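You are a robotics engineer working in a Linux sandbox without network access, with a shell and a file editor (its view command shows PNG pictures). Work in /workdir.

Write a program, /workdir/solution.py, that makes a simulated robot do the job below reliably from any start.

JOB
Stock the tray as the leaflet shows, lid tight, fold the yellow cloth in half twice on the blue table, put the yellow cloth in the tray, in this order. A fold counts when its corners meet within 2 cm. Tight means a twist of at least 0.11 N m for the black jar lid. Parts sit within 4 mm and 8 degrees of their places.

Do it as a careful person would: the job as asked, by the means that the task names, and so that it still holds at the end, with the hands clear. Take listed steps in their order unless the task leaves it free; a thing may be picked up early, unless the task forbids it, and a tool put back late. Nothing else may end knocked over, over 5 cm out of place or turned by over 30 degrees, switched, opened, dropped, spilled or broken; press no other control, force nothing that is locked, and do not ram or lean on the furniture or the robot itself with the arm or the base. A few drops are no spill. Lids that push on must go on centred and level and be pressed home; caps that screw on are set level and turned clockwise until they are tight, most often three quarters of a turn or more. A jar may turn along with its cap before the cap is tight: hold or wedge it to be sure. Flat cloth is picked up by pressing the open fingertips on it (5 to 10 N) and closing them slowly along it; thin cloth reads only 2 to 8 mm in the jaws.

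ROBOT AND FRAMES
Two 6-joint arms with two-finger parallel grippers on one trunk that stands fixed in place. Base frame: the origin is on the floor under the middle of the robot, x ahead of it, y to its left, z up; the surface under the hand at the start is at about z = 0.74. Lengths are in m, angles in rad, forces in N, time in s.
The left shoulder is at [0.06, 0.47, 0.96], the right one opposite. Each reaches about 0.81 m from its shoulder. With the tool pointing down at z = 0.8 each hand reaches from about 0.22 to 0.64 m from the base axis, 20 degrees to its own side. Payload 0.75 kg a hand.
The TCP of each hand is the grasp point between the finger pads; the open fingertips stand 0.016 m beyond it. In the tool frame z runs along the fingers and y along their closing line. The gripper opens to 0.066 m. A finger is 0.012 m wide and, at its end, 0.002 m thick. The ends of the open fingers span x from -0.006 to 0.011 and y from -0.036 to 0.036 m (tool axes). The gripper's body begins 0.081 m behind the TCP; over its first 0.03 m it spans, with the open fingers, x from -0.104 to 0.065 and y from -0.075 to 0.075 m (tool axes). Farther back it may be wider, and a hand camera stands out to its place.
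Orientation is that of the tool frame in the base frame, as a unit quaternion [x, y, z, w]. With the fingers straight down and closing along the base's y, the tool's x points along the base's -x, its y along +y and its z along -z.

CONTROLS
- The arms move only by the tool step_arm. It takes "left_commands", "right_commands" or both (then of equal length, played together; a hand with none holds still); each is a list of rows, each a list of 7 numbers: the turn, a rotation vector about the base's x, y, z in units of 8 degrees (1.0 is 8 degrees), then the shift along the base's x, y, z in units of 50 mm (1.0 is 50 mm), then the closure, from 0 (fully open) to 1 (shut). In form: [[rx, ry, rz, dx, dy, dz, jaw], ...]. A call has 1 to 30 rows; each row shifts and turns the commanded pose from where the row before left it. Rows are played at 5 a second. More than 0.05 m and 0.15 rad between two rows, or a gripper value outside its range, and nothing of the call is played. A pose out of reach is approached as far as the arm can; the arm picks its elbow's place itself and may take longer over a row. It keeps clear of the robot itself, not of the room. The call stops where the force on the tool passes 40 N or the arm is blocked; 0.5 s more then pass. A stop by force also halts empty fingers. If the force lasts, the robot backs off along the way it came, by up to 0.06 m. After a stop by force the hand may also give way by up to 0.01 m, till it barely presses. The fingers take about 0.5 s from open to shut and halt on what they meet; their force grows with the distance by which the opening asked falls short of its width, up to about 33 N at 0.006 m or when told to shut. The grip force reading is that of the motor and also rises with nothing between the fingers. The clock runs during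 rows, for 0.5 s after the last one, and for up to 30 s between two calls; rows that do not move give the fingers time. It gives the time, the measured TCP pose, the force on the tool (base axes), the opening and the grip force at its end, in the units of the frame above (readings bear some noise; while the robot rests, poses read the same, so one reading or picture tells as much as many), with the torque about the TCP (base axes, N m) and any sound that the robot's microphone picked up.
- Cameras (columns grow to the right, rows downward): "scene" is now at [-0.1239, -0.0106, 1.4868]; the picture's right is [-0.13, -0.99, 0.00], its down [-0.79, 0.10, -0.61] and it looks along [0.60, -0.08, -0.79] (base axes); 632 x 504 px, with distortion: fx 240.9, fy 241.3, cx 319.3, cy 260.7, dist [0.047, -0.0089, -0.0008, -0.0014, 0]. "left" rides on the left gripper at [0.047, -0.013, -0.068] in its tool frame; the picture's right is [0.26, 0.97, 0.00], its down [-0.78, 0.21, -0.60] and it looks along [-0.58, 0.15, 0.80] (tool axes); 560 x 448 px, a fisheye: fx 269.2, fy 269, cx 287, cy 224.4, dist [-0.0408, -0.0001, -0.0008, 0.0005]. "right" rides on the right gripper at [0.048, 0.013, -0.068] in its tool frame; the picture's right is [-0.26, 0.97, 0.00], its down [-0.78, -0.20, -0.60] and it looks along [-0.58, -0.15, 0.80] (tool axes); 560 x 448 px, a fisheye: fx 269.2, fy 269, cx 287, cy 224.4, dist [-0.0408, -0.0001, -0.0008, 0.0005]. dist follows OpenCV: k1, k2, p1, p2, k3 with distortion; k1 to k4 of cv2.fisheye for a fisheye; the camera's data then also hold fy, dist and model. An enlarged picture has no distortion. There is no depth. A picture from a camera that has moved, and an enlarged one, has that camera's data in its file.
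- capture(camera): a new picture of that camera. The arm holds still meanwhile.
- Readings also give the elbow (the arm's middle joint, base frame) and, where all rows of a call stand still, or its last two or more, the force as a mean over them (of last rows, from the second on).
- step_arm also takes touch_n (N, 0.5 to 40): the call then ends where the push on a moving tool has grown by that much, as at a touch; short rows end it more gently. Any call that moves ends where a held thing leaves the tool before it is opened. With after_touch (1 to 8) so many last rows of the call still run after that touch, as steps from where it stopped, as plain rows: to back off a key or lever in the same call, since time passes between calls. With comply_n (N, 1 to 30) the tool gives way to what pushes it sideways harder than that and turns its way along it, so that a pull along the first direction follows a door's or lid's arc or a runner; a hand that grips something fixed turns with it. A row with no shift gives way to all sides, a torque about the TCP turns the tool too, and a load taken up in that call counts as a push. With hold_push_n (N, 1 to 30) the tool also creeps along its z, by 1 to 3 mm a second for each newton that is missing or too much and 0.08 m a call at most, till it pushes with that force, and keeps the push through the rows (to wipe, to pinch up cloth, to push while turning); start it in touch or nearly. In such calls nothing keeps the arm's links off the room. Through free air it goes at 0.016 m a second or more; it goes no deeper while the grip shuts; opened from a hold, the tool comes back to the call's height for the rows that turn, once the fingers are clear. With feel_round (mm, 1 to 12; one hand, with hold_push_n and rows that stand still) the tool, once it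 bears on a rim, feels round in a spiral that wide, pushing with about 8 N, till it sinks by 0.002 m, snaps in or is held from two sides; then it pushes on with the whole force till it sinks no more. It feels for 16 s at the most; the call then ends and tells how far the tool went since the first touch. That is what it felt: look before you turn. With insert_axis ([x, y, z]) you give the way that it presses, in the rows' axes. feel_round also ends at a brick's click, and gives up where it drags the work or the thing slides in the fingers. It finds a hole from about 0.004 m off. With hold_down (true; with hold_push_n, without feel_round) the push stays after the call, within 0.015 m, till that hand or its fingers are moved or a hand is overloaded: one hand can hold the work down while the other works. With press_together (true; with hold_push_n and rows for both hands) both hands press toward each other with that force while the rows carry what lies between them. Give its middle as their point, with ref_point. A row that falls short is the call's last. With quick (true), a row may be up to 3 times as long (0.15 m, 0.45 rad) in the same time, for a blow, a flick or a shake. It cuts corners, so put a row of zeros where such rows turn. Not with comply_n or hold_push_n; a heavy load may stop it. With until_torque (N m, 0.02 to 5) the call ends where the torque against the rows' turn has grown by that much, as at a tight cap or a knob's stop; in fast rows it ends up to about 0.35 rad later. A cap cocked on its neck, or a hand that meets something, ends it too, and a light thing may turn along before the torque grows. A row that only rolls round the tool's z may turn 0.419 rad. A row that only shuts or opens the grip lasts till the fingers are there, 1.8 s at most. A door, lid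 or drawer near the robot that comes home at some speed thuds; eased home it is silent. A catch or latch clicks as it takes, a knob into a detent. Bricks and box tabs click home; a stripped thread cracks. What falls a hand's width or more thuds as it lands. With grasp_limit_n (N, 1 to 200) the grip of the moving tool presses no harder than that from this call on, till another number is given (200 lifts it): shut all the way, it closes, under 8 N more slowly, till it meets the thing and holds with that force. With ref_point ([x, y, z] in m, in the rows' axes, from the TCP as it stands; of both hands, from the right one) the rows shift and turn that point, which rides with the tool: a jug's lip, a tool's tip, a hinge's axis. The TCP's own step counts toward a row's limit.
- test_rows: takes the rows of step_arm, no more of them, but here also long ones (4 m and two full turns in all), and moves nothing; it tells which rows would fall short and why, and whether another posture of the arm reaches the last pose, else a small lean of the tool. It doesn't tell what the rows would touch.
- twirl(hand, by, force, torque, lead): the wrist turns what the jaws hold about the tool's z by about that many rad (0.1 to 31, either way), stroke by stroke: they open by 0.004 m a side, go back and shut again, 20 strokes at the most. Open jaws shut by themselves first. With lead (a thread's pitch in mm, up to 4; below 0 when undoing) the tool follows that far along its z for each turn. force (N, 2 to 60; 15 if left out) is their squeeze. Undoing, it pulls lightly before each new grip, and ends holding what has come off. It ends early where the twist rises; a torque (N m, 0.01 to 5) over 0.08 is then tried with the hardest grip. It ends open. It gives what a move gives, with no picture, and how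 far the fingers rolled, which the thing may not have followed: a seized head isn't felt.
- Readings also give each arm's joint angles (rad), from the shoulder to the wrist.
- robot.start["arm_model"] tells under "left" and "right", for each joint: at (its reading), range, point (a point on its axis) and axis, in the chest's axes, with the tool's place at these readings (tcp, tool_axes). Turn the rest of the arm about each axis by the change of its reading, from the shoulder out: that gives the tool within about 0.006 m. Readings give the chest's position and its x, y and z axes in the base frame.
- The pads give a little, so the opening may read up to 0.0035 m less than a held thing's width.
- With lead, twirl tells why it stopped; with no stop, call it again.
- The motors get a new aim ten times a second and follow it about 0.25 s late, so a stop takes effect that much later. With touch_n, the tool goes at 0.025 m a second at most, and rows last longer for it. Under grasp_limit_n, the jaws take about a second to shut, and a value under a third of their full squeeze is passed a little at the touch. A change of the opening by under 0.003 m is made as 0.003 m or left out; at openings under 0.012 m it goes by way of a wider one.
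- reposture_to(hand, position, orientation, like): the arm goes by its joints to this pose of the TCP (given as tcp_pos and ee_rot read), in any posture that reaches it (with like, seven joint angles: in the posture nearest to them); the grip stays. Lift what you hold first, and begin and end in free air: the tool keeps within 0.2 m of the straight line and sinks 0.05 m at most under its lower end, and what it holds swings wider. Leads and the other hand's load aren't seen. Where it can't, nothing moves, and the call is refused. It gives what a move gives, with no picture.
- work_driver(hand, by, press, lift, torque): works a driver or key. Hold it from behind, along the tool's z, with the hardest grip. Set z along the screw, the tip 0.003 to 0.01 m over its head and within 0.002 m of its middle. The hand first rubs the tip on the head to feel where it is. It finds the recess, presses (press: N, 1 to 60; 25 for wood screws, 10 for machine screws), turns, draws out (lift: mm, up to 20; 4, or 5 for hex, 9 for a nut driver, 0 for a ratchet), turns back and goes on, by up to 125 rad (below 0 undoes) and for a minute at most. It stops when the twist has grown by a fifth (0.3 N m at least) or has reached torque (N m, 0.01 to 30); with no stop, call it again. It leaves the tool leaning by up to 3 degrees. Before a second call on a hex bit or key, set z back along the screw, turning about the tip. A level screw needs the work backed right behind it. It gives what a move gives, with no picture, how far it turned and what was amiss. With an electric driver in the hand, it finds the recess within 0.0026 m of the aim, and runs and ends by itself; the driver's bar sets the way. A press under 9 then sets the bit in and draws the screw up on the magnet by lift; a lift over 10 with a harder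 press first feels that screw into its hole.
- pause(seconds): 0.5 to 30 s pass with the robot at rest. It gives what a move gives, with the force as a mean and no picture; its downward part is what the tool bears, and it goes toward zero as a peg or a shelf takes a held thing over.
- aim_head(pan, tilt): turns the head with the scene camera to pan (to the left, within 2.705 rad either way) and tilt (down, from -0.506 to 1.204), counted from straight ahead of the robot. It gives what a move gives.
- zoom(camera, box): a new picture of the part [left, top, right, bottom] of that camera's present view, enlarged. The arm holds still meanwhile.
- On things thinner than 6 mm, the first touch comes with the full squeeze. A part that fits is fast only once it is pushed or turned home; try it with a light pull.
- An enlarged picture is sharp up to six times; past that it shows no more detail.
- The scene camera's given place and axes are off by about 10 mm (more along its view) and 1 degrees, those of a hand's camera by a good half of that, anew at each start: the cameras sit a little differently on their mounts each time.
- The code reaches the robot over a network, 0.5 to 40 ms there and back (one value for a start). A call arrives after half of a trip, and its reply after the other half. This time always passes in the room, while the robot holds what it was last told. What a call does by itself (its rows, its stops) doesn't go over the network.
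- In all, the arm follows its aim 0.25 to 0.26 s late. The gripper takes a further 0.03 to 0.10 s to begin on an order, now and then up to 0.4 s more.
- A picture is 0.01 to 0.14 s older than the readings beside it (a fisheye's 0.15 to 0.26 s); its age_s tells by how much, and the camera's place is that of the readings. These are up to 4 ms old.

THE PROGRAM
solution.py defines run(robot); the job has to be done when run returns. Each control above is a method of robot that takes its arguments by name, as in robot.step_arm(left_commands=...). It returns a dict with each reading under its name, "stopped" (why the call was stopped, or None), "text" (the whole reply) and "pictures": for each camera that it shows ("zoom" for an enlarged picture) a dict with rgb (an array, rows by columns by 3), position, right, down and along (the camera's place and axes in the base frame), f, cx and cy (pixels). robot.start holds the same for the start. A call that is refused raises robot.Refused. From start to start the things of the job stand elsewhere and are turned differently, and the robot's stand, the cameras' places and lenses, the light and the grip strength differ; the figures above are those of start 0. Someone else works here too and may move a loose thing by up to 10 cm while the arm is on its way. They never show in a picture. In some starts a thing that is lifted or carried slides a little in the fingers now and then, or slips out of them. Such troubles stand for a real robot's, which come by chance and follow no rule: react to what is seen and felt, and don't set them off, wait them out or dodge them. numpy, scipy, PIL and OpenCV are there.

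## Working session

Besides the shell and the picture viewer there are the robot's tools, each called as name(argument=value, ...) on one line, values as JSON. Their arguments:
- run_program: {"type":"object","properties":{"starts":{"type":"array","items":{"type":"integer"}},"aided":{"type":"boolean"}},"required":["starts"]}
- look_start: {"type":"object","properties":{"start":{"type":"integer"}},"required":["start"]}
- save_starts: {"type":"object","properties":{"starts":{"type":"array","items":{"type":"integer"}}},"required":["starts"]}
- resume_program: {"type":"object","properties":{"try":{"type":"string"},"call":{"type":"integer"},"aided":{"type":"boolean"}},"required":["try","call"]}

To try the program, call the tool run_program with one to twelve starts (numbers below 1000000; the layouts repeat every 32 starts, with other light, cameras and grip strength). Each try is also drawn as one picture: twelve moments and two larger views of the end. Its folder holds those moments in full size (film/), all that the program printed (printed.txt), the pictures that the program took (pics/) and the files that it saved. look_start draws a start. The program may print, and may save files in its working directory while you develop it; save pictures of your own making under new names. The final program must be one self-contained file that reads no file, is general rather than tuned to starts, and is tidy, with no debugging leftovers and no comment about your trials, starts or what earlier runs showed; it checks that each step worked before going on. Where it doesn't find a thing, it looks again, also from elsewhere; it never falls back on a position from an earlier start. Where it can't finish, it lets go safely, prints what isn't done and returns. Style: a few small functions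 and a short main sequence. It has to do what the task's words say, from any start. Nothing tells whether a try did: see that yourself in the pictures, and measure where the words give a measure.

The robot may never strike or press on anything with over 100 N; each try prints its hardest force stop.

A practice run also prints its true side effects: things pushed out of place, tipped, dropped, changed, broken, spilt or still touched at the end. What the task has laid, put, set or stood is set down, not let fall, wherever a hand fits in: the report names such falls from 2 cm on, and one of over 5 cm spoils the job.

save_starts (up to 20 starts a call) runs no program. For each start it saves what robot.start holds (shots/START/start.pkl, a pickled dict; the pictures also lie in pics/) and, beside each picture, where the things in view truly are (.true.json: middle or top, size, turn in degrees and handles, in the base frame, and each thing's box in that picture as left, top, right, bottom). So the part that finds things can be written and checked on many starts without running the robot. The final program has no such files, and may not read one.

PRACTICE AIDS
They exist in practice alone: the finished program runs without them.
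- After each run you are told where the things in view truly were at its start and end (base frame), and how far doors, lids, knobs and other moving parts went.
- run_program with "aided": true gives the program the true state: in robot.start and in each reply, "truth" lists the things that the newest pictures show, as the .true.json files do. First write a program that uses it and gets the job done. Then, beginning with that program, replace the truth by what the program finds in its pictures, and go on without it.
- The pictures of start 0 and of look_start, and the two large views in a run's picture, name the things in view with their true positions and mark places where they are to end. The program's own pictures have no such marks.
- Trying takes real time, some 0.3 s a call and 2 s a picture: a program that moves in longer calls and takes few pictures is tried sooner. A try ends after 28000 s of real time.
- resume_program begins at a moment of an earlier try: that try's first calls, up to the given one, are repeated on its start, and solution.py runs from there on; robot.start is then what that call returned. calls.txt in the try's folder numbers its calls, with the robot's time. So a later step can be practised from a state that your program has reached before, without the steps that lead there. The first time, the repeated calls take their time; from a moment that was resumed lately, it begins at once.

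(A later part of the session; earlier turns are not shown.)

run_program(starts=[27,28,29,30,31,194,196,197,200,202,204,206], aided=true)

```text
start 27: the program ran to its end; ended at 502 s after 322 calls; force stops 0; side effects: trial jar on the floor; trial lid on the floor; trial stick on the floor; trial spray on the floor; trial roller on the floor; picture: runs/044_start27/film.png
truly, at the start (base frame, m): white tester jar middle [0.384, 0.052, 0.766], turned -50.0 degrees; tester spray middle [0.569, 0.072, 0.779], turned 177.0 degrees; orange roll-on middle [0.526, -0.001, 0.775], turned -77.0 degrees; massage stick middle [0.359, -0.033, 0.749], turned -114.0 degrees; black jar lid middle [0.302, 0.192, 0.747], turned -166.0 degrees; yellow cloth middle [0.563, 0.347, 0.759], its own corners [[0.53, 0.283, 0.741], [0.473, 0.414, 0.762], [0.609, 0.356, 0.784], [0.671, 0.239, 0.741]], 32% lying open; blue table top [0.546, 0.018, 0.74], turned 90.0 degrees; tray top [0.416, -0.282, 0.746], turned -90.0 degrees; wooden tray middle [0.45, -0.282, 0.755], turned -90.0 degrees; tray leaflet middle [0.745, -0.161, 0.873], turned -89.0 degrees
truly, at the end (base frame, m): massage stick middle [0.104, -0.317, 0.01], turned 71.0 degrees; yellow cloth middle [0.407, -0.278, 0.75], its own corners [[0.466, -0.182, 0.756], [0.472, -0.198, 0.755], [0.475, -0.205, 0.759], [0.468, -0.195, 0.747]], 26% lying open; blue table top [0.546, 0.018, 0.74], turned 90.0 degrees; tray top [0.416, -0.282, 0.746], turned -90.0 degrees; spray carton middle [0.346, -0.56, 0.756], turned -6.0 degrees; soap middle [0.461, -0.56, 0.75], turned -6.0 degrees; wooden tray middle [0.45, -0.282, 0.755], turned -90.0 degrees; red coupling middle [0.516, 0.572, 0.748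], turned 90.0 degrees; balm tin middle [0.551, -0.565, 0.749], turned -90.0 degrees; gift box inner wall middle [0.446, -0.673, 0.741], turned to -0.0 degrees (shut 90.0, open 0.0); blue coupling middle [0.461, 0.672, 0.748], turned 90.0 degrees; gift box right front ear middle [0.325, -0.726, 0.741], turned to -0.0 degrees (shut 90.0, open 0.0); gift box wall top middle [0.446, -0.7, 0.741], turned to -0.0 degrees (shut 90.0, open 0.0); gift box front wall middle [0.446, -0.728, 0.741], turned to -0.0 degrees (shut 90.0, open 0.0)
truly, parts that move: gift box inner wall turns from 90 (shut) to 0 (open) degrees: -0 at the start, -0 to -0 on the way, -0 at the end; gift box right front ear turns from 90 (shut) to 0 (open) degrees: -0 at the start, -0 to -0 on the way, -0 at the end; gift box wall top turns from 90 (shut) to 0 (open) degrees: -0 at the start, -0 to -0 on the way, -0 at the end; gift box front wall turns from 90 (shut) to 0 (open) degrees: -0 at the start, -0 to -0 on the way, -0 at the end

start 28: the program ran to its end; ended at 435 s after 279 calls; force stops 0; side effects: trial jar on the floor; trial lid on the floor; trial spray on the floor; trial roller on the floor; picture: runs/044_start28/film.png
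truly, at the start (base frame, m): white tester jar middle [0.449, -0.001, 0.766], turned -36.0 degrees; tester spray middle [0.545, 0.019, 0.779], turned -60.0 degrees; orange roll-on middle [0.346, 0.172, 0.775], turned 111.0 degrees; massage stick middle [0.352, -0.075, 0.749], turned -115.0 degrees; black jar lid middle [0.643, 0.101, 0.747], turned 75.0 degrees; yellow cloth middle [0.49, 0.308, 0.756], its own corners [[0.457, 0.234, 0.741], [0.393, 0.344, 0.767], [0.536, 0.298, 0.769], [0.586, 0.191, 0.741]], 31% lying open; blue table top [0.546, 0.018, 0.74], turned 90.0 degrees; tray top [0.416, -0.282, 0.746], turned -90.0 degrees; wooden tray middle [0.45, -0.282, 0.755], turned -90.0 degrees; tray leaflet middle [0.727, -0.185, 0.873], turned -92.0 degrees
truly, at the end (base frame, m): massage stick middle [0.156, -0.13, 0.055], turned 101.0 degrees; black jar lid middle [0.236, 0.279, 0.007], turned -142.0 degrees; yellow cloth middle [0.407, -0.278, 0.75], its own corners [[0.469, -0.179, 0.754], [0.471, -0.201, 0.755], [0.469, -0.203, 0.764], [0.475, -0.19, 0.749]], 27% lying open; blue table top [0.546, 0.018, 0.74], turned 90.0 degrees; tray top [0.416, -0.282, 0.746], turned -90.0 degrees; spray carton middle [0.346, -0.56, 0.756], turned -6.0 degrees; soap middle [0.461, -0.56, 0.75], turned -6.0 degrees; wooden tray middle [0.45, -0.282, 0.755], turned -90.0 degrees; red coupling middle [0.516, 0.572, 0.748], turned 90.0 degrees; gift box inner wall middle [0.446, -0.673, 0.741], turned to -0.0 degrees (shut 90.0, open 0.0); balm tin middle [0.551, -0.565, 0.749], turned -90.0 degrees; gift box right front ear middle [0.325, -0.726, 0.741], turned to -0.0 degrees (shut 90.0, open 0.0); blue coupling middle [0.461, 0.672, 0.748], turned 90.0 degrees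; gift box wall top middle [0.446, -0.7, 0.741], turned to -0.0 degrees (shut 90.0, open 0.0); gift box front wall middle [0.446, -0.728, 0.741], turned to -0.0 degrees (shut 90.0, open 0.0)
truly, parts that move: gift box inner wall turns from 90 (shut) to 0 (open) degrees: -0 at the start, -0 to -0 on the way, -0 at the end; gift box right front ear turns from 90 (shut) to 0 (open) degrees: -0 at the start, -0 to -0 on the way, -0 at the end; gift box wall top turns from 90 (shut) to 0 (open) degrees: -0 at the start, -0 to -0 on the way, -0 at the end; gift box front wall turns from 90 (shut) to 0 (open) degrees: -0 at the start, -0 to -0 on the way, -0 at the end

start 29: the program ran to its end; ended at 480 s after 298 calls; force stops 0; side effects: trial jar on the floor; trial lid on the floor; trial stick on the floor; trial spray on the floor; trial roller on the floor; picture: runs/044_start29/film.png
truly, at the start (base frame, m): white tester jar middle [0.489, -0.107, 0.766], turned -71.0 degrees; tester spray middle [0.487, 0.057, 0.779], turned 71.0 degrees; orange roll-on middle [0.604, 0.045, 0.775], turned -89.0 degrees; massage stick middle [0.384, -0.12, 0.749], turned -73.0 degrees; black jar lid middle [0.325, 0.052, 0.747], turned -62.0 degrees; yellow cloth middle [0.567, 0.266, 0.757], its own corners [[0.554, 0.187, 0.741], [0.49, 0.304, 0.766], [0.61, 0.26, 0.773], [0.685, 0.167, 0.741]], 29% lying open; blue table top [0.546, 0.018, 0.74], turned 90.0 degrees; tray top [0.416, -0.282, 0.746], turned -90.0 degrees; wooden tray middle [0.45, -0.282, 0.755], turned -90.0 degrees
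truly, at the end (base frame, m): massage stick middle [0.23, -0.122, 0.01], turned -48.0 degrees; yellow cloth middle [0.399, -0.281, 0.75], its own corners [[0.482, -0.219, 0.765], [0.471, -0.236, 0.758], [0.463, -0.191, 0.751], [0.473, -0.201, 0.747]], 27% lying open; blue table top [0.546, 0.018, 0.74], turned 90.0 degrees; tray top [0.416, -0.282, 0.746], turned -90.0 degrees; spray carton middle [0.346, -0.56, 0.756], turned -6.0 degrees; soap middle [0.461, -0.56, 0.75], turned -6.0 degrees; wooden tray middle [0.45, -0.282, 0.755], turned -90.0 degrees; red coupling middle [0.516, 0.572, 0.748], turned 90.0 degrees; gift box inner wall middle [0.446, -0.673, 0.741], turned to -0.0 degrees (shut 90.0, open 0.0); balm tin middle [0.551, -0.565, 0.749], turned -90.0 degrees; gift box right front ear middle [0.325, -0.726, 0.741], turned to -0.0 degrees (shut 90.0, open 0.0); blue coupling middle [0.461, 0.672, 0.748], turned 90.0 degrees; gift box wall top middle [0.446, -0.7, 0.741], turned to -0.0 degrees (shut 90.0, open 0.0); gift box front wall middle [0.446, -0.728, 0.741], turned to -0.0 degrees (shut 90.0, open 0.0)
truly, parts that move: gift box inner wall turns from 90 (shut) to 0 (open) degrees: -0 at the start, -0 to -0 on the way, -0 at the end; gift box right front ear turns from 90 (shut) to 0 (open) degrees: -0 at the start, -0 to -0 on the way, -0 at the end; gift box wall top turns from 90 (shut) to 0 (open) degrees: -0 at the start, -0 to -0 on the way, -0 at the end; gift box front wall turns from 90 (shut) to 0 (open) degrees: -0 at the start, -0 to -0 on the way, -0 at the end

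start 30: the program ran to its end; ended at 472 s after 303 calls; force stops 0; side effects: trial lid on the floor; trial spray on the floor; trial roller broken; picture: runs/044_start30/film.png
truly, at the start (base frame, m): white tester jar middle [0.561, 0.021, 0.766], turned 1.0 degrees; tester spray middle [0.514, -0.098, 0.779], turned -96.0 degrees; orange roll-on middle [0.291, 0.155, 0.775], turned -163.0 degrees; massage stick middle [0.395, -0.104, 0.749], turned -65.0 degrees; black jar lid middle [0.448, 0.041, 0.747], turned -157.0 degrees; yellow cloth middle [0.503, 0.327, 0.757], its own corners [[0.486, 0.253, 0.741], [0.395, 0.379, 0.747], [0.551, 0.339, 0.757], [0.619, 0.23, 0.742]], 31% lying open; blue table top [0.546, 0.018, 0.74], turned 90.0 degrees; tray top [0.416, -0.282, 0.746], turned -90.0 degrees; wooden tray middle [0.45, -0.282, 0.755], turned -90.0 degrees
truly, at the end (base frame, m): white tester jar middle [0.046, 0.197, 0.068], turned 69.0 degrees; orange roll-on middle [-8.45, 3.45, -59.965], turned -162.0 degrees; massage stick middle [0.195, -0.12, 0.055], turned 87.0 degrees; yellow cloth middle [0.413, -0.277, 0.75], its own corners [[0.486, -0.197, 0.759], [0.481, -0.194, 0.753], [0.481, -0.198, 0.749], [0.49, -0.204, 0.747]], 25% lying open; blue table top [0.546, 0.018, 0.74], turned 90.0 degrees; tray top [0.416, -0.282, 0.746], turned -90.0 degrees; spray carton middle [0.346, -0.56, 0.756], turned -6.0 degrees; soap middle [0.461, -0.56, 0.75], turned -6.0 degrees; wooden tray middle [0.45, -0.282, 0.755], turned -90.0 degrees; red coupling middle [0.516, 0.572, 0.748], turned 90.0 degrees; gift box inner wall middle [0.446, -0.673, 0.741], turned to -0.0 degrees (shut 90.0, open 0.0); balm tin middle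 [0.551, -0.565, 0.749], turned -90.0 degrees; gift box right front ear middle [0.325, -0.726, 0.741], turned to -0.0 degrees (shut 90.0, open 0.0); blue coupling middle [0.461, 0.672, 0.748], turned 90.0 degrees; gift box wall top middle [0.446, -0.7, 0.741], turned to -0.0 degrees (shut 90.0, open 0.0); gift box front wall middle [0.446, -0.728, 0.741], turned to -0.0 degrees (shut 90.0, open 0.0)
truly, parts that move: gift box inner wall turns from 90 (shut) to 0 (open) degrees: -0 at the start, -0 to -0 on the way, -0 at the end; gift box right front ear turns from 90 (shut) to 0 (open) degrees: -0 at the start, -0 to -0 on the way, -0 at the end; gift box wall top turns from 90 (shut) to 0 (open) degrees: -0 at the start, -0 to -0 on the way, -0 at the end; gift box front wall turns from 90 (shut) to 0 (open) degrees: -0 at the start, -0 to -0 on the way, -0 at the end

start 31: the program ran to its end; ended at 539 s after 349 calls; force stops 0; side effects: trial jar on the floor; trial lid on the floor; trial stick on the floor; trial spray on the floor; trial roller broken; picture: runs/044_start31/film.png
truly, at the start (base frame, m): white tester jar middle [0.549, -0.058, 0.766], turned -163.0 degrees; tester spray middle [0.471, -0.009, 0.779], turned 64.0 degrees; orange roll-on middle [0.474, -0.12, 0.775], turned -160.0 degrees; massage stick middle [0.385, -0.015, 0.749], turned -116.0 degrees; black jar lid middle [0.403, 0.112, 0.747], turned -34.0 degrees; yellow cloth middle [0.513, 0.307, 0.759], its own corners [[0.45, 0.249, 0.741], [0.477, 0.397, 0.743], [0.538, 0.306, 0.795], [0.555, 0.2, 0.742]], 28% lying open; blue table top [0.546, 0.018, 0.74], turned 90.0 degrees; tray top [0.416, -0.282, 0.746], turned -90.0 degrees; wooden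 tray middle [0.45, -0.282, 0.755], turned -90.0 degrees; tray leaflet middle [0.74, -0.217, 0.873], turned -90.0 degrees
truly, at the end (base frame, m): orange roll-on middle [-8.451, 3.446, -59.965], turned -161.0 degrees; yellow cloth middle [0.423, -0.275, 0.75], its own corners [[0.491, -0.186, 0.747], [0.477, -0.182, 0.756], [0.463, -0.187, 0.752], [0.449, -0.211, 0.77]], 28% lying open; blue table top [0.546, 0.018, 0.74], turned 90.0 degrees; tray top [0.416, -0.282, 0.746], turned -90.0 degrees; spray carton middle [0.346, -0.56, 0.756], turned -6.0 degrees; soap middle [0.461, -0.56, 0.75], turned -6.0 degrees; wooden tray middle [0.45, -0.282, 0.755], turned -90.0 degrees; red coupling middle [0.516, 0.572, 0.748], turned 90.0 degrees; balm tin middle [0.551, -0.565, 0.749], turned -90.0 degrees; gift box inner wall middle [0.446, -0.673, 0.741], turned to -0.0 degrees (shut 90.0, open 0.0); blue coupling middle [0.461, 0.672, 0.748], turned 90.0 degrees; gift box right front ear middle [0.326, -0.726, 0.741], turned to -0.0 degrees (shut 90.0, open 0.0); gift box wall top middle [0.446, -0.7, 0.741], turned to -0.0 degrees (shut 90.0, open 0.0); gift box front wall middle [0.446, -0.727, 0.741], turned to -0.0 degrees (shut 90.0, open 0.0)
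truly, parts that move: gift box inner wall turns from 90 (shut) to 0 (open) degrees: -0 at the start, -0 to -0 on the way, -0 at the end; gift box right front ear turns from 90 (shut) to 0 (open) degrees: -0 at the start, -0 to -0 on the way, -0 at the end; gift box wall top turns from 90 (shut) to 0 (open) degrees: -0 at the start, -0 to -0 on the way, -0 at the end; gift box front wall turns from 90 (shut) to 0 (open) degrees: -0 at the start, -0 to -0 on the way, -0 at the end

start 194: the program ran to its end; ended at 447 s after 297 calls; force stops 0; side effects: trial jar on the floor; trial lid on the floor; trial spray on the floor; trial roller on the floor; picture: runs/044_start194/film.png
truly, at the start (base frame, m): white tester jar middle [0.544, 0.084, 0.766], turned 114.0 degrees; tester spray middle [0.508, 0.185, 0.779], turned 75.0 degrees; orange roll-on middle [0.28, 0.043, 0.775], turned -27.0 degrees; massage stick middle [0.412, -0.047, 0.749], turned -74.0 degrees; black jar lid middle [0.459, 0.07, 0.747], turned -119.0 degrees; yellow cloth middle [0.57, 0.298, 0.758], its own corners [[0.517, 0.238, 0.741], [0.494, 0.38, 0.742], [0.631, 0.268, 0.755], [0.627, 0.163, 0.741]], 28% lying open; blue table top [0.546, 0.018, 0.74], turned 90.0 degrees; tray top [0.416, -0.282, 0.746], turned -90.0 degrees; red coupling middle [0.516, 0.572, 0.748], turned 90.0 degrees; yellow plug middle [0.624, 0.573, 0.746], turned 90.0 degrees; wooden tray middle [0.45, -0.282, 0.755], turned -90.0 degrees; blue coupling middle [0.461, 0.672, 0.748], turned 90.0 degrees
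truly, at the end (base frame, m): massage stick middle [0.054, -0.163, 0.055], turned 101.0 degrees; black jar lid middle [0.219, 0.153, 0.007], turned 22.0 degrees; yellow cloth middle [0.417, -0.274, 0.751], its own corners [[0.498, -0.205, 0.761], [0.498, -0.207, 0.757], [0.45, -0.172, 0.756], [0.44, -0.172, 0.747]], 28% lying open; blue table top [0.546, 0.018, 0.74], turned 90.0 degrees; tray top [0.416, -0.282, 0.746], turned -90.0 degrees; spray carton middle [0.346, -0.56, 0.756], turned -6.0 degrees; soap middle [0.461, -0.56, 0.75], turned -6.0 degrees; wooden tray middle [0.45, -0.282, 0.755], turned -90.0 degrees; red coupling middle [0.516, 0.572, 0.748], turned 90.0 degrees; balm tin middle [0.551, -0.565, 0.749], turned -90.0 degrees; gift box inner wall middle [0.446, -0.673, 0.741], turned to -0.0 degrees (shut 90.0, open 0.0); gift box right front ear middle [0.325, -0.726, 0.741], turned to -0.0 degrees (shut 90.0, open 0.0); blue coupling middle [0.461, 0.672, 0.748], turned 90.0 degrees; gift box wall top middle [0.446, -0.7, 0.741], turned to -0.0 degrees (shut 90.0, open 0.0); gift box front wall middle [0.446, -0.728, 0.741], turned to -0.0 degrees (shut 90.0, open 0.0)
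truly, parts that move: gift box inner wall turns from 90 (shut) to 0 (open) degrees: -0 at the start, -0 to -0 on the way, -0 at the end; gift box right front ear turns from 90 (shut) to 0 (open) degrees: -0 at the start, -0 to -0 on the way, -0 at the end; gift box wall top turns from 90 (shut) to 0 (open) degrees: -0 at the start, -0 to -0 on the way, -0 at the end; gift box front wall turns from 90 (shut) to 0 (open) degrees: -0 at the start, -0 to -0 on the way, -0 at the end

start 196: the program ran to its end; ended at 514 s after 333 calls; force stops 0; side effects: trial jar on the floor; trial lid on the floor; trial stick on the floor; trial spray on the floor; trial roller on the floor; picture: runs/044_start196/film.png
truly, at the start (base frame, m): white tester jar middle [0.551, -0.107, 0.766], turned 162.0 degrees; tester spray middle [0.302, 0.171, 0.779], turned -117.0 degrees; orange roll-on middle [0.328, 0.053, 0.775], turned 97.0 degrees; massage stick middle [0.358, -0.083, 0.749], turned -127.0 degrees; black jar lid middle [0.455, 0.05, 0.747], turned 119.0 degrees; yellow cloth middle [0.563, 0.325, 0.756], its own corners [[0.498, 0.278, 0.741], [0.511, 0.428, 0.742], [0.619, 0.298, 0.756], [0.587, 0.2, 0.741]], 31% lying open; blue table top [0.546, 0.018, 0.74], turned 90.0 degrees; tray top [0.416, -0.282, 0.746], turned -90.0 degrees; wooden tray middle [0.45, -0.282, 0.755], turned -90.0 degrees; tray leaflet middle [0.732, -0.202, 0.873], turned -90.0 degrees
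truly, at the end (base frame, m): white tester jar middle [0.08, -0.355, 0.022], turned -161.0 degrees; orange roll-on middle [0.206, 0.204, 0.01], turned -41.0 degrees; yellow cloth middle [0.407, -0.285, 0.751], its own corners [[0.478, -0.204, 0.768], [0.457, -0.223, 0.751], [0.459, -0.197, 0.757], [0.474, -0.208, 0.747]], 26% lying open; blue table top [0.546, 0.018, 0.74], turned 90.0 degrees; tray top [0.416, -0.282, 0.746], turned -90.0 degrees; spray carton middle [0.346, -0.56, 0.756], turned -6.0 degrees; soap middle [0.461, -0.56, 0.75], turned -6.0 degrees; wooden tray middle [0.45, -0.282, 0.755], turned -90.0 degrees; red coupling middle [0.516, 0.572, 0.748], turned 90.0 degrees; balm tin middle [0.551, -0.565, 0.749], turned -90.0 degrees; gift box inner wall middle [0.446, -0.673, 0.741], turned to -0.0 degrees (shut 90.0, open 0.0); gift box right front ear middle [0.326, -0.726, 0.741], turned to -0.0 degrees (shut 90.0, open 0.0); blue coupling middle [0.461, 0.672, 0.748], turned 90.0 degrees; gift box wall top middle [0.446, -0.7, 0.741], turned to -0.0 degrees (shut 90.0, open 0.0); gift box front wall middle [0.446, -0.727, 0.741], turned to -0.0 degrees (shut 90.0, open 0.0)
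truly, parts that move: gift box inner wall turns from 90 (shut) to 0 (open) degrees: -0 at the start, -0 to -0 on the way, -0 at the end; gift box right front ear turns from 90 (shut) to 0 (open) degrees: -0 at the start, -0 to -0 on the way, -0 at the end; gift box wall top turns from 90 (shut) to 0 (open) degrees: -0 at the start, -0 to -0 on the way, -0 at the end; gift box front wall turns from 90 (shut) to 0 (open) degrees: -0 at the start, -0 to -0 on the way, -0 at the end

start 197: the program ran to its end; ended at 474 s after 301 calls; force stops 0; side effects: trial jar on the floor; trial lid on the floor; trial stick on the floor; trial spray on the floor; trial roller broken; compress cloth is still touched; picture: runs/044_start197/film.png
truly, at the start (base frame, m): white tester jar middle [0.507, 0.015, 0.766], turned 103.0 degrees; tester spray middle [0.508, 0.206, 0.779], turned -122.0 degrees; orange roll-on middle [0.418, -0.022, 0.775], turned 173.0 degrees; massage stick middle [0.405, 0.033, 0.749], turned -100.0 degrees; black jar lid middle [0.341, 0.144, 0.747], turned -73.0 degrees; yellow cloth middle [0.584, 0.425, 0.758], its own corners [[0.573, 0.35, 0.741], [0.493, 0.452, 0.766], [0.609, 0.419, 0.78], [0.707, 0.35, 0.742]], 26% lying open; blue table top [0.546, 0.118, 0.74], turned 90.0 degrees; tray top [0.416, -0.182, 0.746], turned -90.0 degrees; wooden tray middle [0.45, -0.182, 0.755], turned -90.0 degrees
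truly, at the end (base frame, m): orange roll-on middle [-8.448, 3.552, -59.966], turned 172.0 degrees; yellow cloth middle [0.472, 0.106, 0.749], its own corners [[0.551, 0.237, 0.771], [0.29, 0.186, 0.741], [0.465, -0.061, 0.759], [0.481, 0.021, 0.742]], 55% lying open; blue table top [0.546, 0.118, 0.74], turned 90.0 degrees; tray top [0.416, -0.182, 0.746], turned -90.0 degrees; spray carton middle [0.346, -0.46, 0.756], turned -6.0 degrees; soap middle [0.461, -0.46, 0.75], turned -6.0 degrees; gift box right front ear middle [0.326, -0.626, 0.741], turned to -0.0 degrees (shut 90.0, open 0.0); gift box inner wall middle [0.446, -0.573, 0.741], turned to -0.0 degrees (shut 90.0, open 0.0); tray leaflet middle [0.74, -0.117, 0.873], turned -90.0 degrees; gift box wall top middle [0.446, -0.6, 0.741], turned to -0.0 degrees (shut 90.0, open 0.0); gift box front wall middle [0.446, -0.627, 0.741], turned to -0.0 degrees (shut 90.0, open 0.0); balm tin middle [0.551, -0.465, 0.749], turned -90.0 degrees; wooden tray middle [0.45, -0.182, 0.755], turned -90.0 degrees; gift box right side middle [0.326, -0.723, 0.741], turned to 0.0 degrees (shut 90.0, open 0.0)
truly, parts that move: gift box right front ear turns from 90 (shut) to 0 (open) degrees: -0 at the start, -0 to -0 on the way, -0 at the end; gift box inner wall turns from 90 (shut) to 0 (open) degrees: -0 at the start, -0 to -0 on the way, -0 at the end; gift box wall top turns from 90 (shut) to 0 (open) degrees: -0 at the start, -0 to -0 on the way, -0 at the end; gift box front wall turns from 90 (shut) to 0 (open) degrees: -0 at the start, -0 to -0 on the way, -0 at the end; gift box right side turns from 90 (shut) to 0 (open) degrees: 0 at the start, 0 to 0 on the way, 0 at the end
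practice time is up

start 200: the program ran to its end; ended at 635 s after 407 calls; force stops 0; side effects: trial jar on the floor; trial lid on the floor; trial stick on the floor; trial spray on the floor; trial roller broken; picture: runs/044_start200/film.png
truly, at the start (base frame, m): white tester jar middle [0.502, 0.214, 0.766], turned 130.0 degrees; tester spray middle [0.611, 0.081, 0.779], turned 102.0 degrees; orange roll-on middle [0.343, 0.042, 0.775], turned -9.0 degrees; massage stick middle [0.431, 0.026, 0.749], turned -119.0 degrees; black jar lid middle [0.538, 0.003, 0.747], turned -108.0 degrees; yellow cloth middle [0.587, 0.379, 0.758], its own corners [[0.549, 0.308, 0.741], [0.5, 0.455, 0.741], [0.642, 0.381, 0.771], [0.644, 0.257, 0.741]], 30% lying open; blue table top [0.596, 0.068, 0.74], turned 90.0 degrees; tray top [0.466, -0.232, 0.746], turned -90.0 degrees; wooden tray middle [0.5, -0.232, 0.755], turned -90.0 degrees
truly, at the end (base frame, m): white tester jar middle [0.154, 0.62, 0.022], turned -116.0 degrees; orange roll-on middle [-8.4, 3.497, -59.965], turned -9.0 degrees; massage stick middle [0.239, 0.153, 0.01], turned -118.0 degrees; black jar lid middle [0.096, 0.245, 0.007], turned -129.0 degrees; yellow cloth middle [0.46, -0.22, 0.75], its own corners [[0.515, -0.125, 0.76], [0.513, -0.128, 0.757], [0.523, -0.136, 0.747], [0.507, -0.144, 0.755]], 26% lying open; blue table top [0.596, 0.068, 0.74], turned 90.0 degrees; tray top [0.466, -0.232, 0.746], turned -90.0 degrees; spray carton middle [0.396, -0.51, 0.756], turned -6.0 degrees; soap middle [0.511, -0.51, 0.75], turned -6.0 degrees; gift box right front ear middle [0.376, -0.676, 0.741], turned to -0.0 degrees (shut 90.0, open 0.0); gift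 box inner wall middle [0.496, -0.623, 0.741], turned to -0.0 degrees (shut 90.0, open 0.0); gift box wall top middle [0.496, -0.65, 0.741], turned to -0.0 degrees (shut 90.0, open 0.0); balm tin middle [0.601, -0.515, 0.749], turned -90.0 degrees; gift box front wall middle [0.496, -0.677, 0.741], turned to -0.0 degrees (shut 90.0, open 0.0); wooden tray middle [0.5, -0.232, 0.755], turned -90.0 degrees; red coupling middle [0.566, 0.622, 0.748], turned 90.0 degrees
truly, parts that move: gift box right front ear turns from 90 (shut) to 0 (open) degrees: -0 at the start, -0 to -0 on the way, -0 at the end; gift box inner wall turns from 90 (shut) to 0 (open) degrees: -0 at the start, -0 to -0 on the way, -0 at the end; gift box wall top turns from 90 (shut) to 0 (open) degrees: -0 at the start, -0 to -0 on the way, -0 at the end; gift box front wall turns from 90 (shut) to 0 (open) degrees: -0 at the start, -0 to -0 on the way, -0 at the end

start 202: the program ran to its end; ended at 450 s after 284 calls; force stops 0; side effects: trial jar on the floor; trial lid on the floor; trial stick on the floor; trial spray on the floor; trial roller broken; picture: runs/044_start202/film.png
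truly, at the start (base frame, m): white tester jar middle [0.53, 0.081, 0.766], turned -144.0 degrees; tester spray middle [0.336, 0.063, 0.779], turned -10.0 degrees; orange roll-on middle [0.479, 0.159, 0.775], turned -95.0 degrees; massage stick middle [0.375, -0.119, 0.749], turned -88.0 degrees; black jar lid middle [0.42, 0.078, 0.747], turned 63.0 degrees; yellow cloth middle [0.557, 0.351, 0.758], its own corners [[0.497, 0.296, 0.741], [0.508, 0.428, 0.767], [0.593, 0.324, 0.776], [0.591, 0.229, 0.742]], 26% lying open; blue table top [0.546, 0.018, 0.74], turned 90.0 degrees; tray top [0.416, -0.282, 0.746], turned -90.0 degrees; red coupling middle [0.516, 0.572, 0.748], turned 90.0 degrees; wooden tray middle [0.45, -0.282, 0.755], turned -90.0 degrees; yellow plug middle [0.624, 0.573, 0.746], turned 90.0 degrees; blue coupling middle [0.461, 0.672, 0.748], turned 90.0 degrees; nozzle stand middle [0.776, 0.57, 0.853], turned -90.0 degrees; tray leaflet middle [0.73, -0.184, 0.873], turned -89.0 degrees
truly, at the end (base frame, m): orange roll-on middle [-8.451, 3.447, -59.965], turned -95.0 degrees; yellow cloth middle [0.399, -0.26, 0.752], its own corners [[0.457, -0.17, 0.77], [0.503, -0.244, 0.749], [0.504, -0.229, 0.747], [0.453, -0.17, 0.764]], 29% lying open; blue table top [0.546, 0.018, 0.74], turned 90.0 degrees; tray top [0.416, -0.282, 0.746], turned -90.0 degrees; spray carton middle [0.346, -0.56, 0.756], turned -6.0 degrees; soap middle [0.461, -0.56, 0.75], turned -6.0 degrees; wooden tray middle [0.45, -0.282, 0.755], turned -90.0 degrees; red coupling middle [0.516, 0.572, 0.748], turned 90.0 degrees; gift box inner wall middle [0.446, -0.673, 0.741], turned to -0.0 degrees (shut 90.0, open 0.0); balm tin middle [0.551, -0.565, 0.749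], turned -90.0 degrees; gift box right front ear middle [0.326, -0.726, 0.741], turned to -0.0 degrees (shut 90.0, open 0.0); blue coupling middle [0.461, 0.672, 0.748], turned 90.0 degrees; gift box wall top middle [0.446, -0.7, 0.741], turned to -0.0 degrees (shut 90.0, open 0.0); gift box front wall middle [0.446, -0.727, 0.741], turned to -0.0 degrees (shut 90.0, open 0.0)
truly, parts that move: gift box inner wall turns from 90 (shut) to 0 (open) degrees: -0 at the start, -0 to -0 on the way, -0 at the end; gift box right front ear turns from 90 (shut) to 0 (open) degrees: -0 at the start, -0 to -0 on the way, -0 at the end; gift box wall top turns from 90 (shut) to 0 (open) degrees: -0 at the start, -0 to -0 on the way, -0 at the end; gift box front wall turns from 90 (shut) to 0 (open) degrees: -0 at the start, -0 to -0 on the way, -0 at the end

start 204: the program ran to its end; ended at 461 s after 301 calls; force stops 0; side effects: trial jar on the floor; trial lid on the floor; trial stick on the floor; trial spray on the floor; trial roller on the floor; picture: runs/044_start204/film.png
truly, at the start (base frame, m): white tester jar middle [0.387, 0.266, 0.766], turned 139.0 degrees; tester spray middle [0.573, 0.106, 0.779], turned -86.0 degrees; orange roll-on middle [0.315, 0.107, 0.775], turned -156.0 degrees; massage stick middle [0.479, -0.024, 0.749], turned -113.0 degrees; black jar lid middle [0.463, 0.118, 0.747], turned -25.0 degrees; yellow cloth middle [0.474, 0.326, 0.759], its own corners [[0.442, 0.251, 0.741], [0.391, 0.398, 0.742], [0.521, 0.323, 0.774], [0.528, 0.203, 0.743]], 29% lying open; blue table top [0.546, 0.018, 0.74], turned 90.0 degrees; tray top [0.416, -0.282, 0.746], turned -90.0 degrees; wooden tray middle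 [0.45, -0.282, 0.755], turned -90.0 degrees; tray leaflet middle [0.721, -0.185, 0.873], turned -89.0 degrees
truly, at the end (base frame, m): yellow cloth middle [0.411, -0.275, 0.75], its own corners [[0.486, -0.198, 0.765], [0.468, -0.191, 0.753], [0.477, -0.193, 0.749], [0.484, -0.194, 0.747]], 26% lying open; blue table top [0.546, 0.018, 0.74], turned 90.0 degrees; tray top [0.416, -0.282, 0.746], turned -90.0 degrees; spray carton middle [0.346, -0.56, 0.756], turned -6.0 degrees; soap middle [0.461, -0.56, 0.75], turned -6.0 degrees; wooden tray middle [0.45, -0.282, 0.755], turned -90.0 degrees; red coupling middle [0.516, 0.572, 0.748], turned 90.0 degrees; balm tin middle [0.551, -0.565, 0.749], turned -90.0 degrees; gift box inner wall middle [0.446, -0.673, 0.741], turned to -0.0 degrees (shut 90.0, open 0.0); blue coupling middle [0.461, 0.672, 0.748], turned 90.0 degrees; gift box right front ear middle [0.325, -0.726, 0.741], turned to -0.0 degrees (shut 90.0, open 0.0); gift box wall top middle [0.446, -0.7, 0.741], turned to -0.0 degrees (shut 90.0, open 0.0); gift box front wall middle [0.446, -0.728, 0.741], turned to -0.0 degrees (shut 90.0, open 0.0)
truly, parts that move: gift box inner wall turns from 90 (shut) to 0 (open) degrees: -0 at the start, -0 to -0 on the way, -0 at the end; gift box right front ear turns from 90 (shut) to 0 (open) degrees: -0 at the start, -0 to -0 on the way, -0 at the end; gift box wall top turns from 90 (shut) to 0 (open) degrees: -0 at the start, -0 to -0 on the way, -0 at the end; gift box front wall turns from 90 (shut) to 0 (open) degrees: -0 at the start, -0 to -0 on the way, -0 at the end

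start 206: the program ran to its end; ended at 489 s after 300 calls; force stops 0; side effects: trial jar on the floor; trial lid on the floor; trial spray on the floor; trial roller broken; picture: runs/044_start206/film.png
truly, at the start (base frame, m): white tester jar middle [0.397, 0.121, 0.766], turned 169.0 degrees; tester spray middle [0.488, 0.066, 0.779], turned -15.0 degrees; orange roll-on middle [0.488, -0.028, 0.775], turned -157.0 degrees; massage stick middle [0.494, -0.104, 0.749], turned -87.0 degrees; black jar lid middle [0.555, 0.026, 0.747], turned 133.0 degrees; yellow cloth middle [0.562, 0.341, 0.757], its own corners [[0.507, 0.279, 0.741], [0.502, 0.444, 0.75], [0.606, 0.308, 0.761], [0.616, 0.208, 0.743]], 28% lying open; blue table top [0.546, 0.018, 0.74], turned 90.0 degrees; tray top [0.416, -0.282, 0.746], turned -90.0 degrees; wooden tray middle [0.45, -0.282, 0.755], turned -90.0 degrees
truly, at the end (base frame, m): orange roll-on middle [-8.444, 3.46, -59.967], turned -159.0 degrees; massage stick middle [0.105, -0.209, 0.054], turned -101.0 degrees; black jar lid middle [0.206, 0.196, 0.007], turned 116.0 degrees; yellow cloth middle [0.408, -0.277, 0.75], its own corners [[0.478, -0.194, 0.758], [0.474, -0.197, 0.749], [0.47, -0.196, 0.753], [0.477, -0.198, 0.748]], 26% lying open; blue table top [0.546, 0.018, 0.74], turned 90.0 degrees; tray top [0.416, -0.282, 0.746], turned -90.0 degrees; spray carton middle [0.346, -0.56, 0.756], turned -6.0 degrees; soap middle [0.461, -0.56, 0.75], turned -6.0 degrees; wooden tray middle [0.45, -0.282, 0.755], turned -90.0 degrees; red coupling middle [0.516, 0.572, 0.748], turned 90.0 degrees; balm tin middle [0.551, -0.565, 0.749], turned -90.0 degrees; gift box inner wall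 middle [0.446, -0.673, 0.741], turned to -0.0 degrees (shut 90.0, open 0.0); gift box right front ear middle [0.325, -0.726, 0.741], turned to -0.0 degrees (shut 90.0, open 0.0); blue coupling middle [0.461, 0.672, 0.748], turned 90.0 degrees; gift box wall top middle [0.446, -0.7, 0.741], turned to -0.0 degrees (shut 90.0, open 0.0); gift box front wall middle [0.446, -0.728, 0.741], turned to -0.0 degrees (shut 90.0, open 0.0)
truly, parts that move: gift box inner wall turns from 90 (shut) to 0 (open) degrees: -0 at the start, -0 to -0 on the way, -0 at the end; gift box right front ear turns from 90 (shut) to 0 (open) degrees: -0 at the start, -0 to -0 on the way, -0 at the end; gift box wall top turns from 90 (shut) to 0 (open) degrees: -0 at the start, -0 to -0 on the way, -0 at the end; gift box front wall turns from 90 (shut) to 0 (open) degrees: -0 at the start, -0 to -0 on the way, -0 at the end
```

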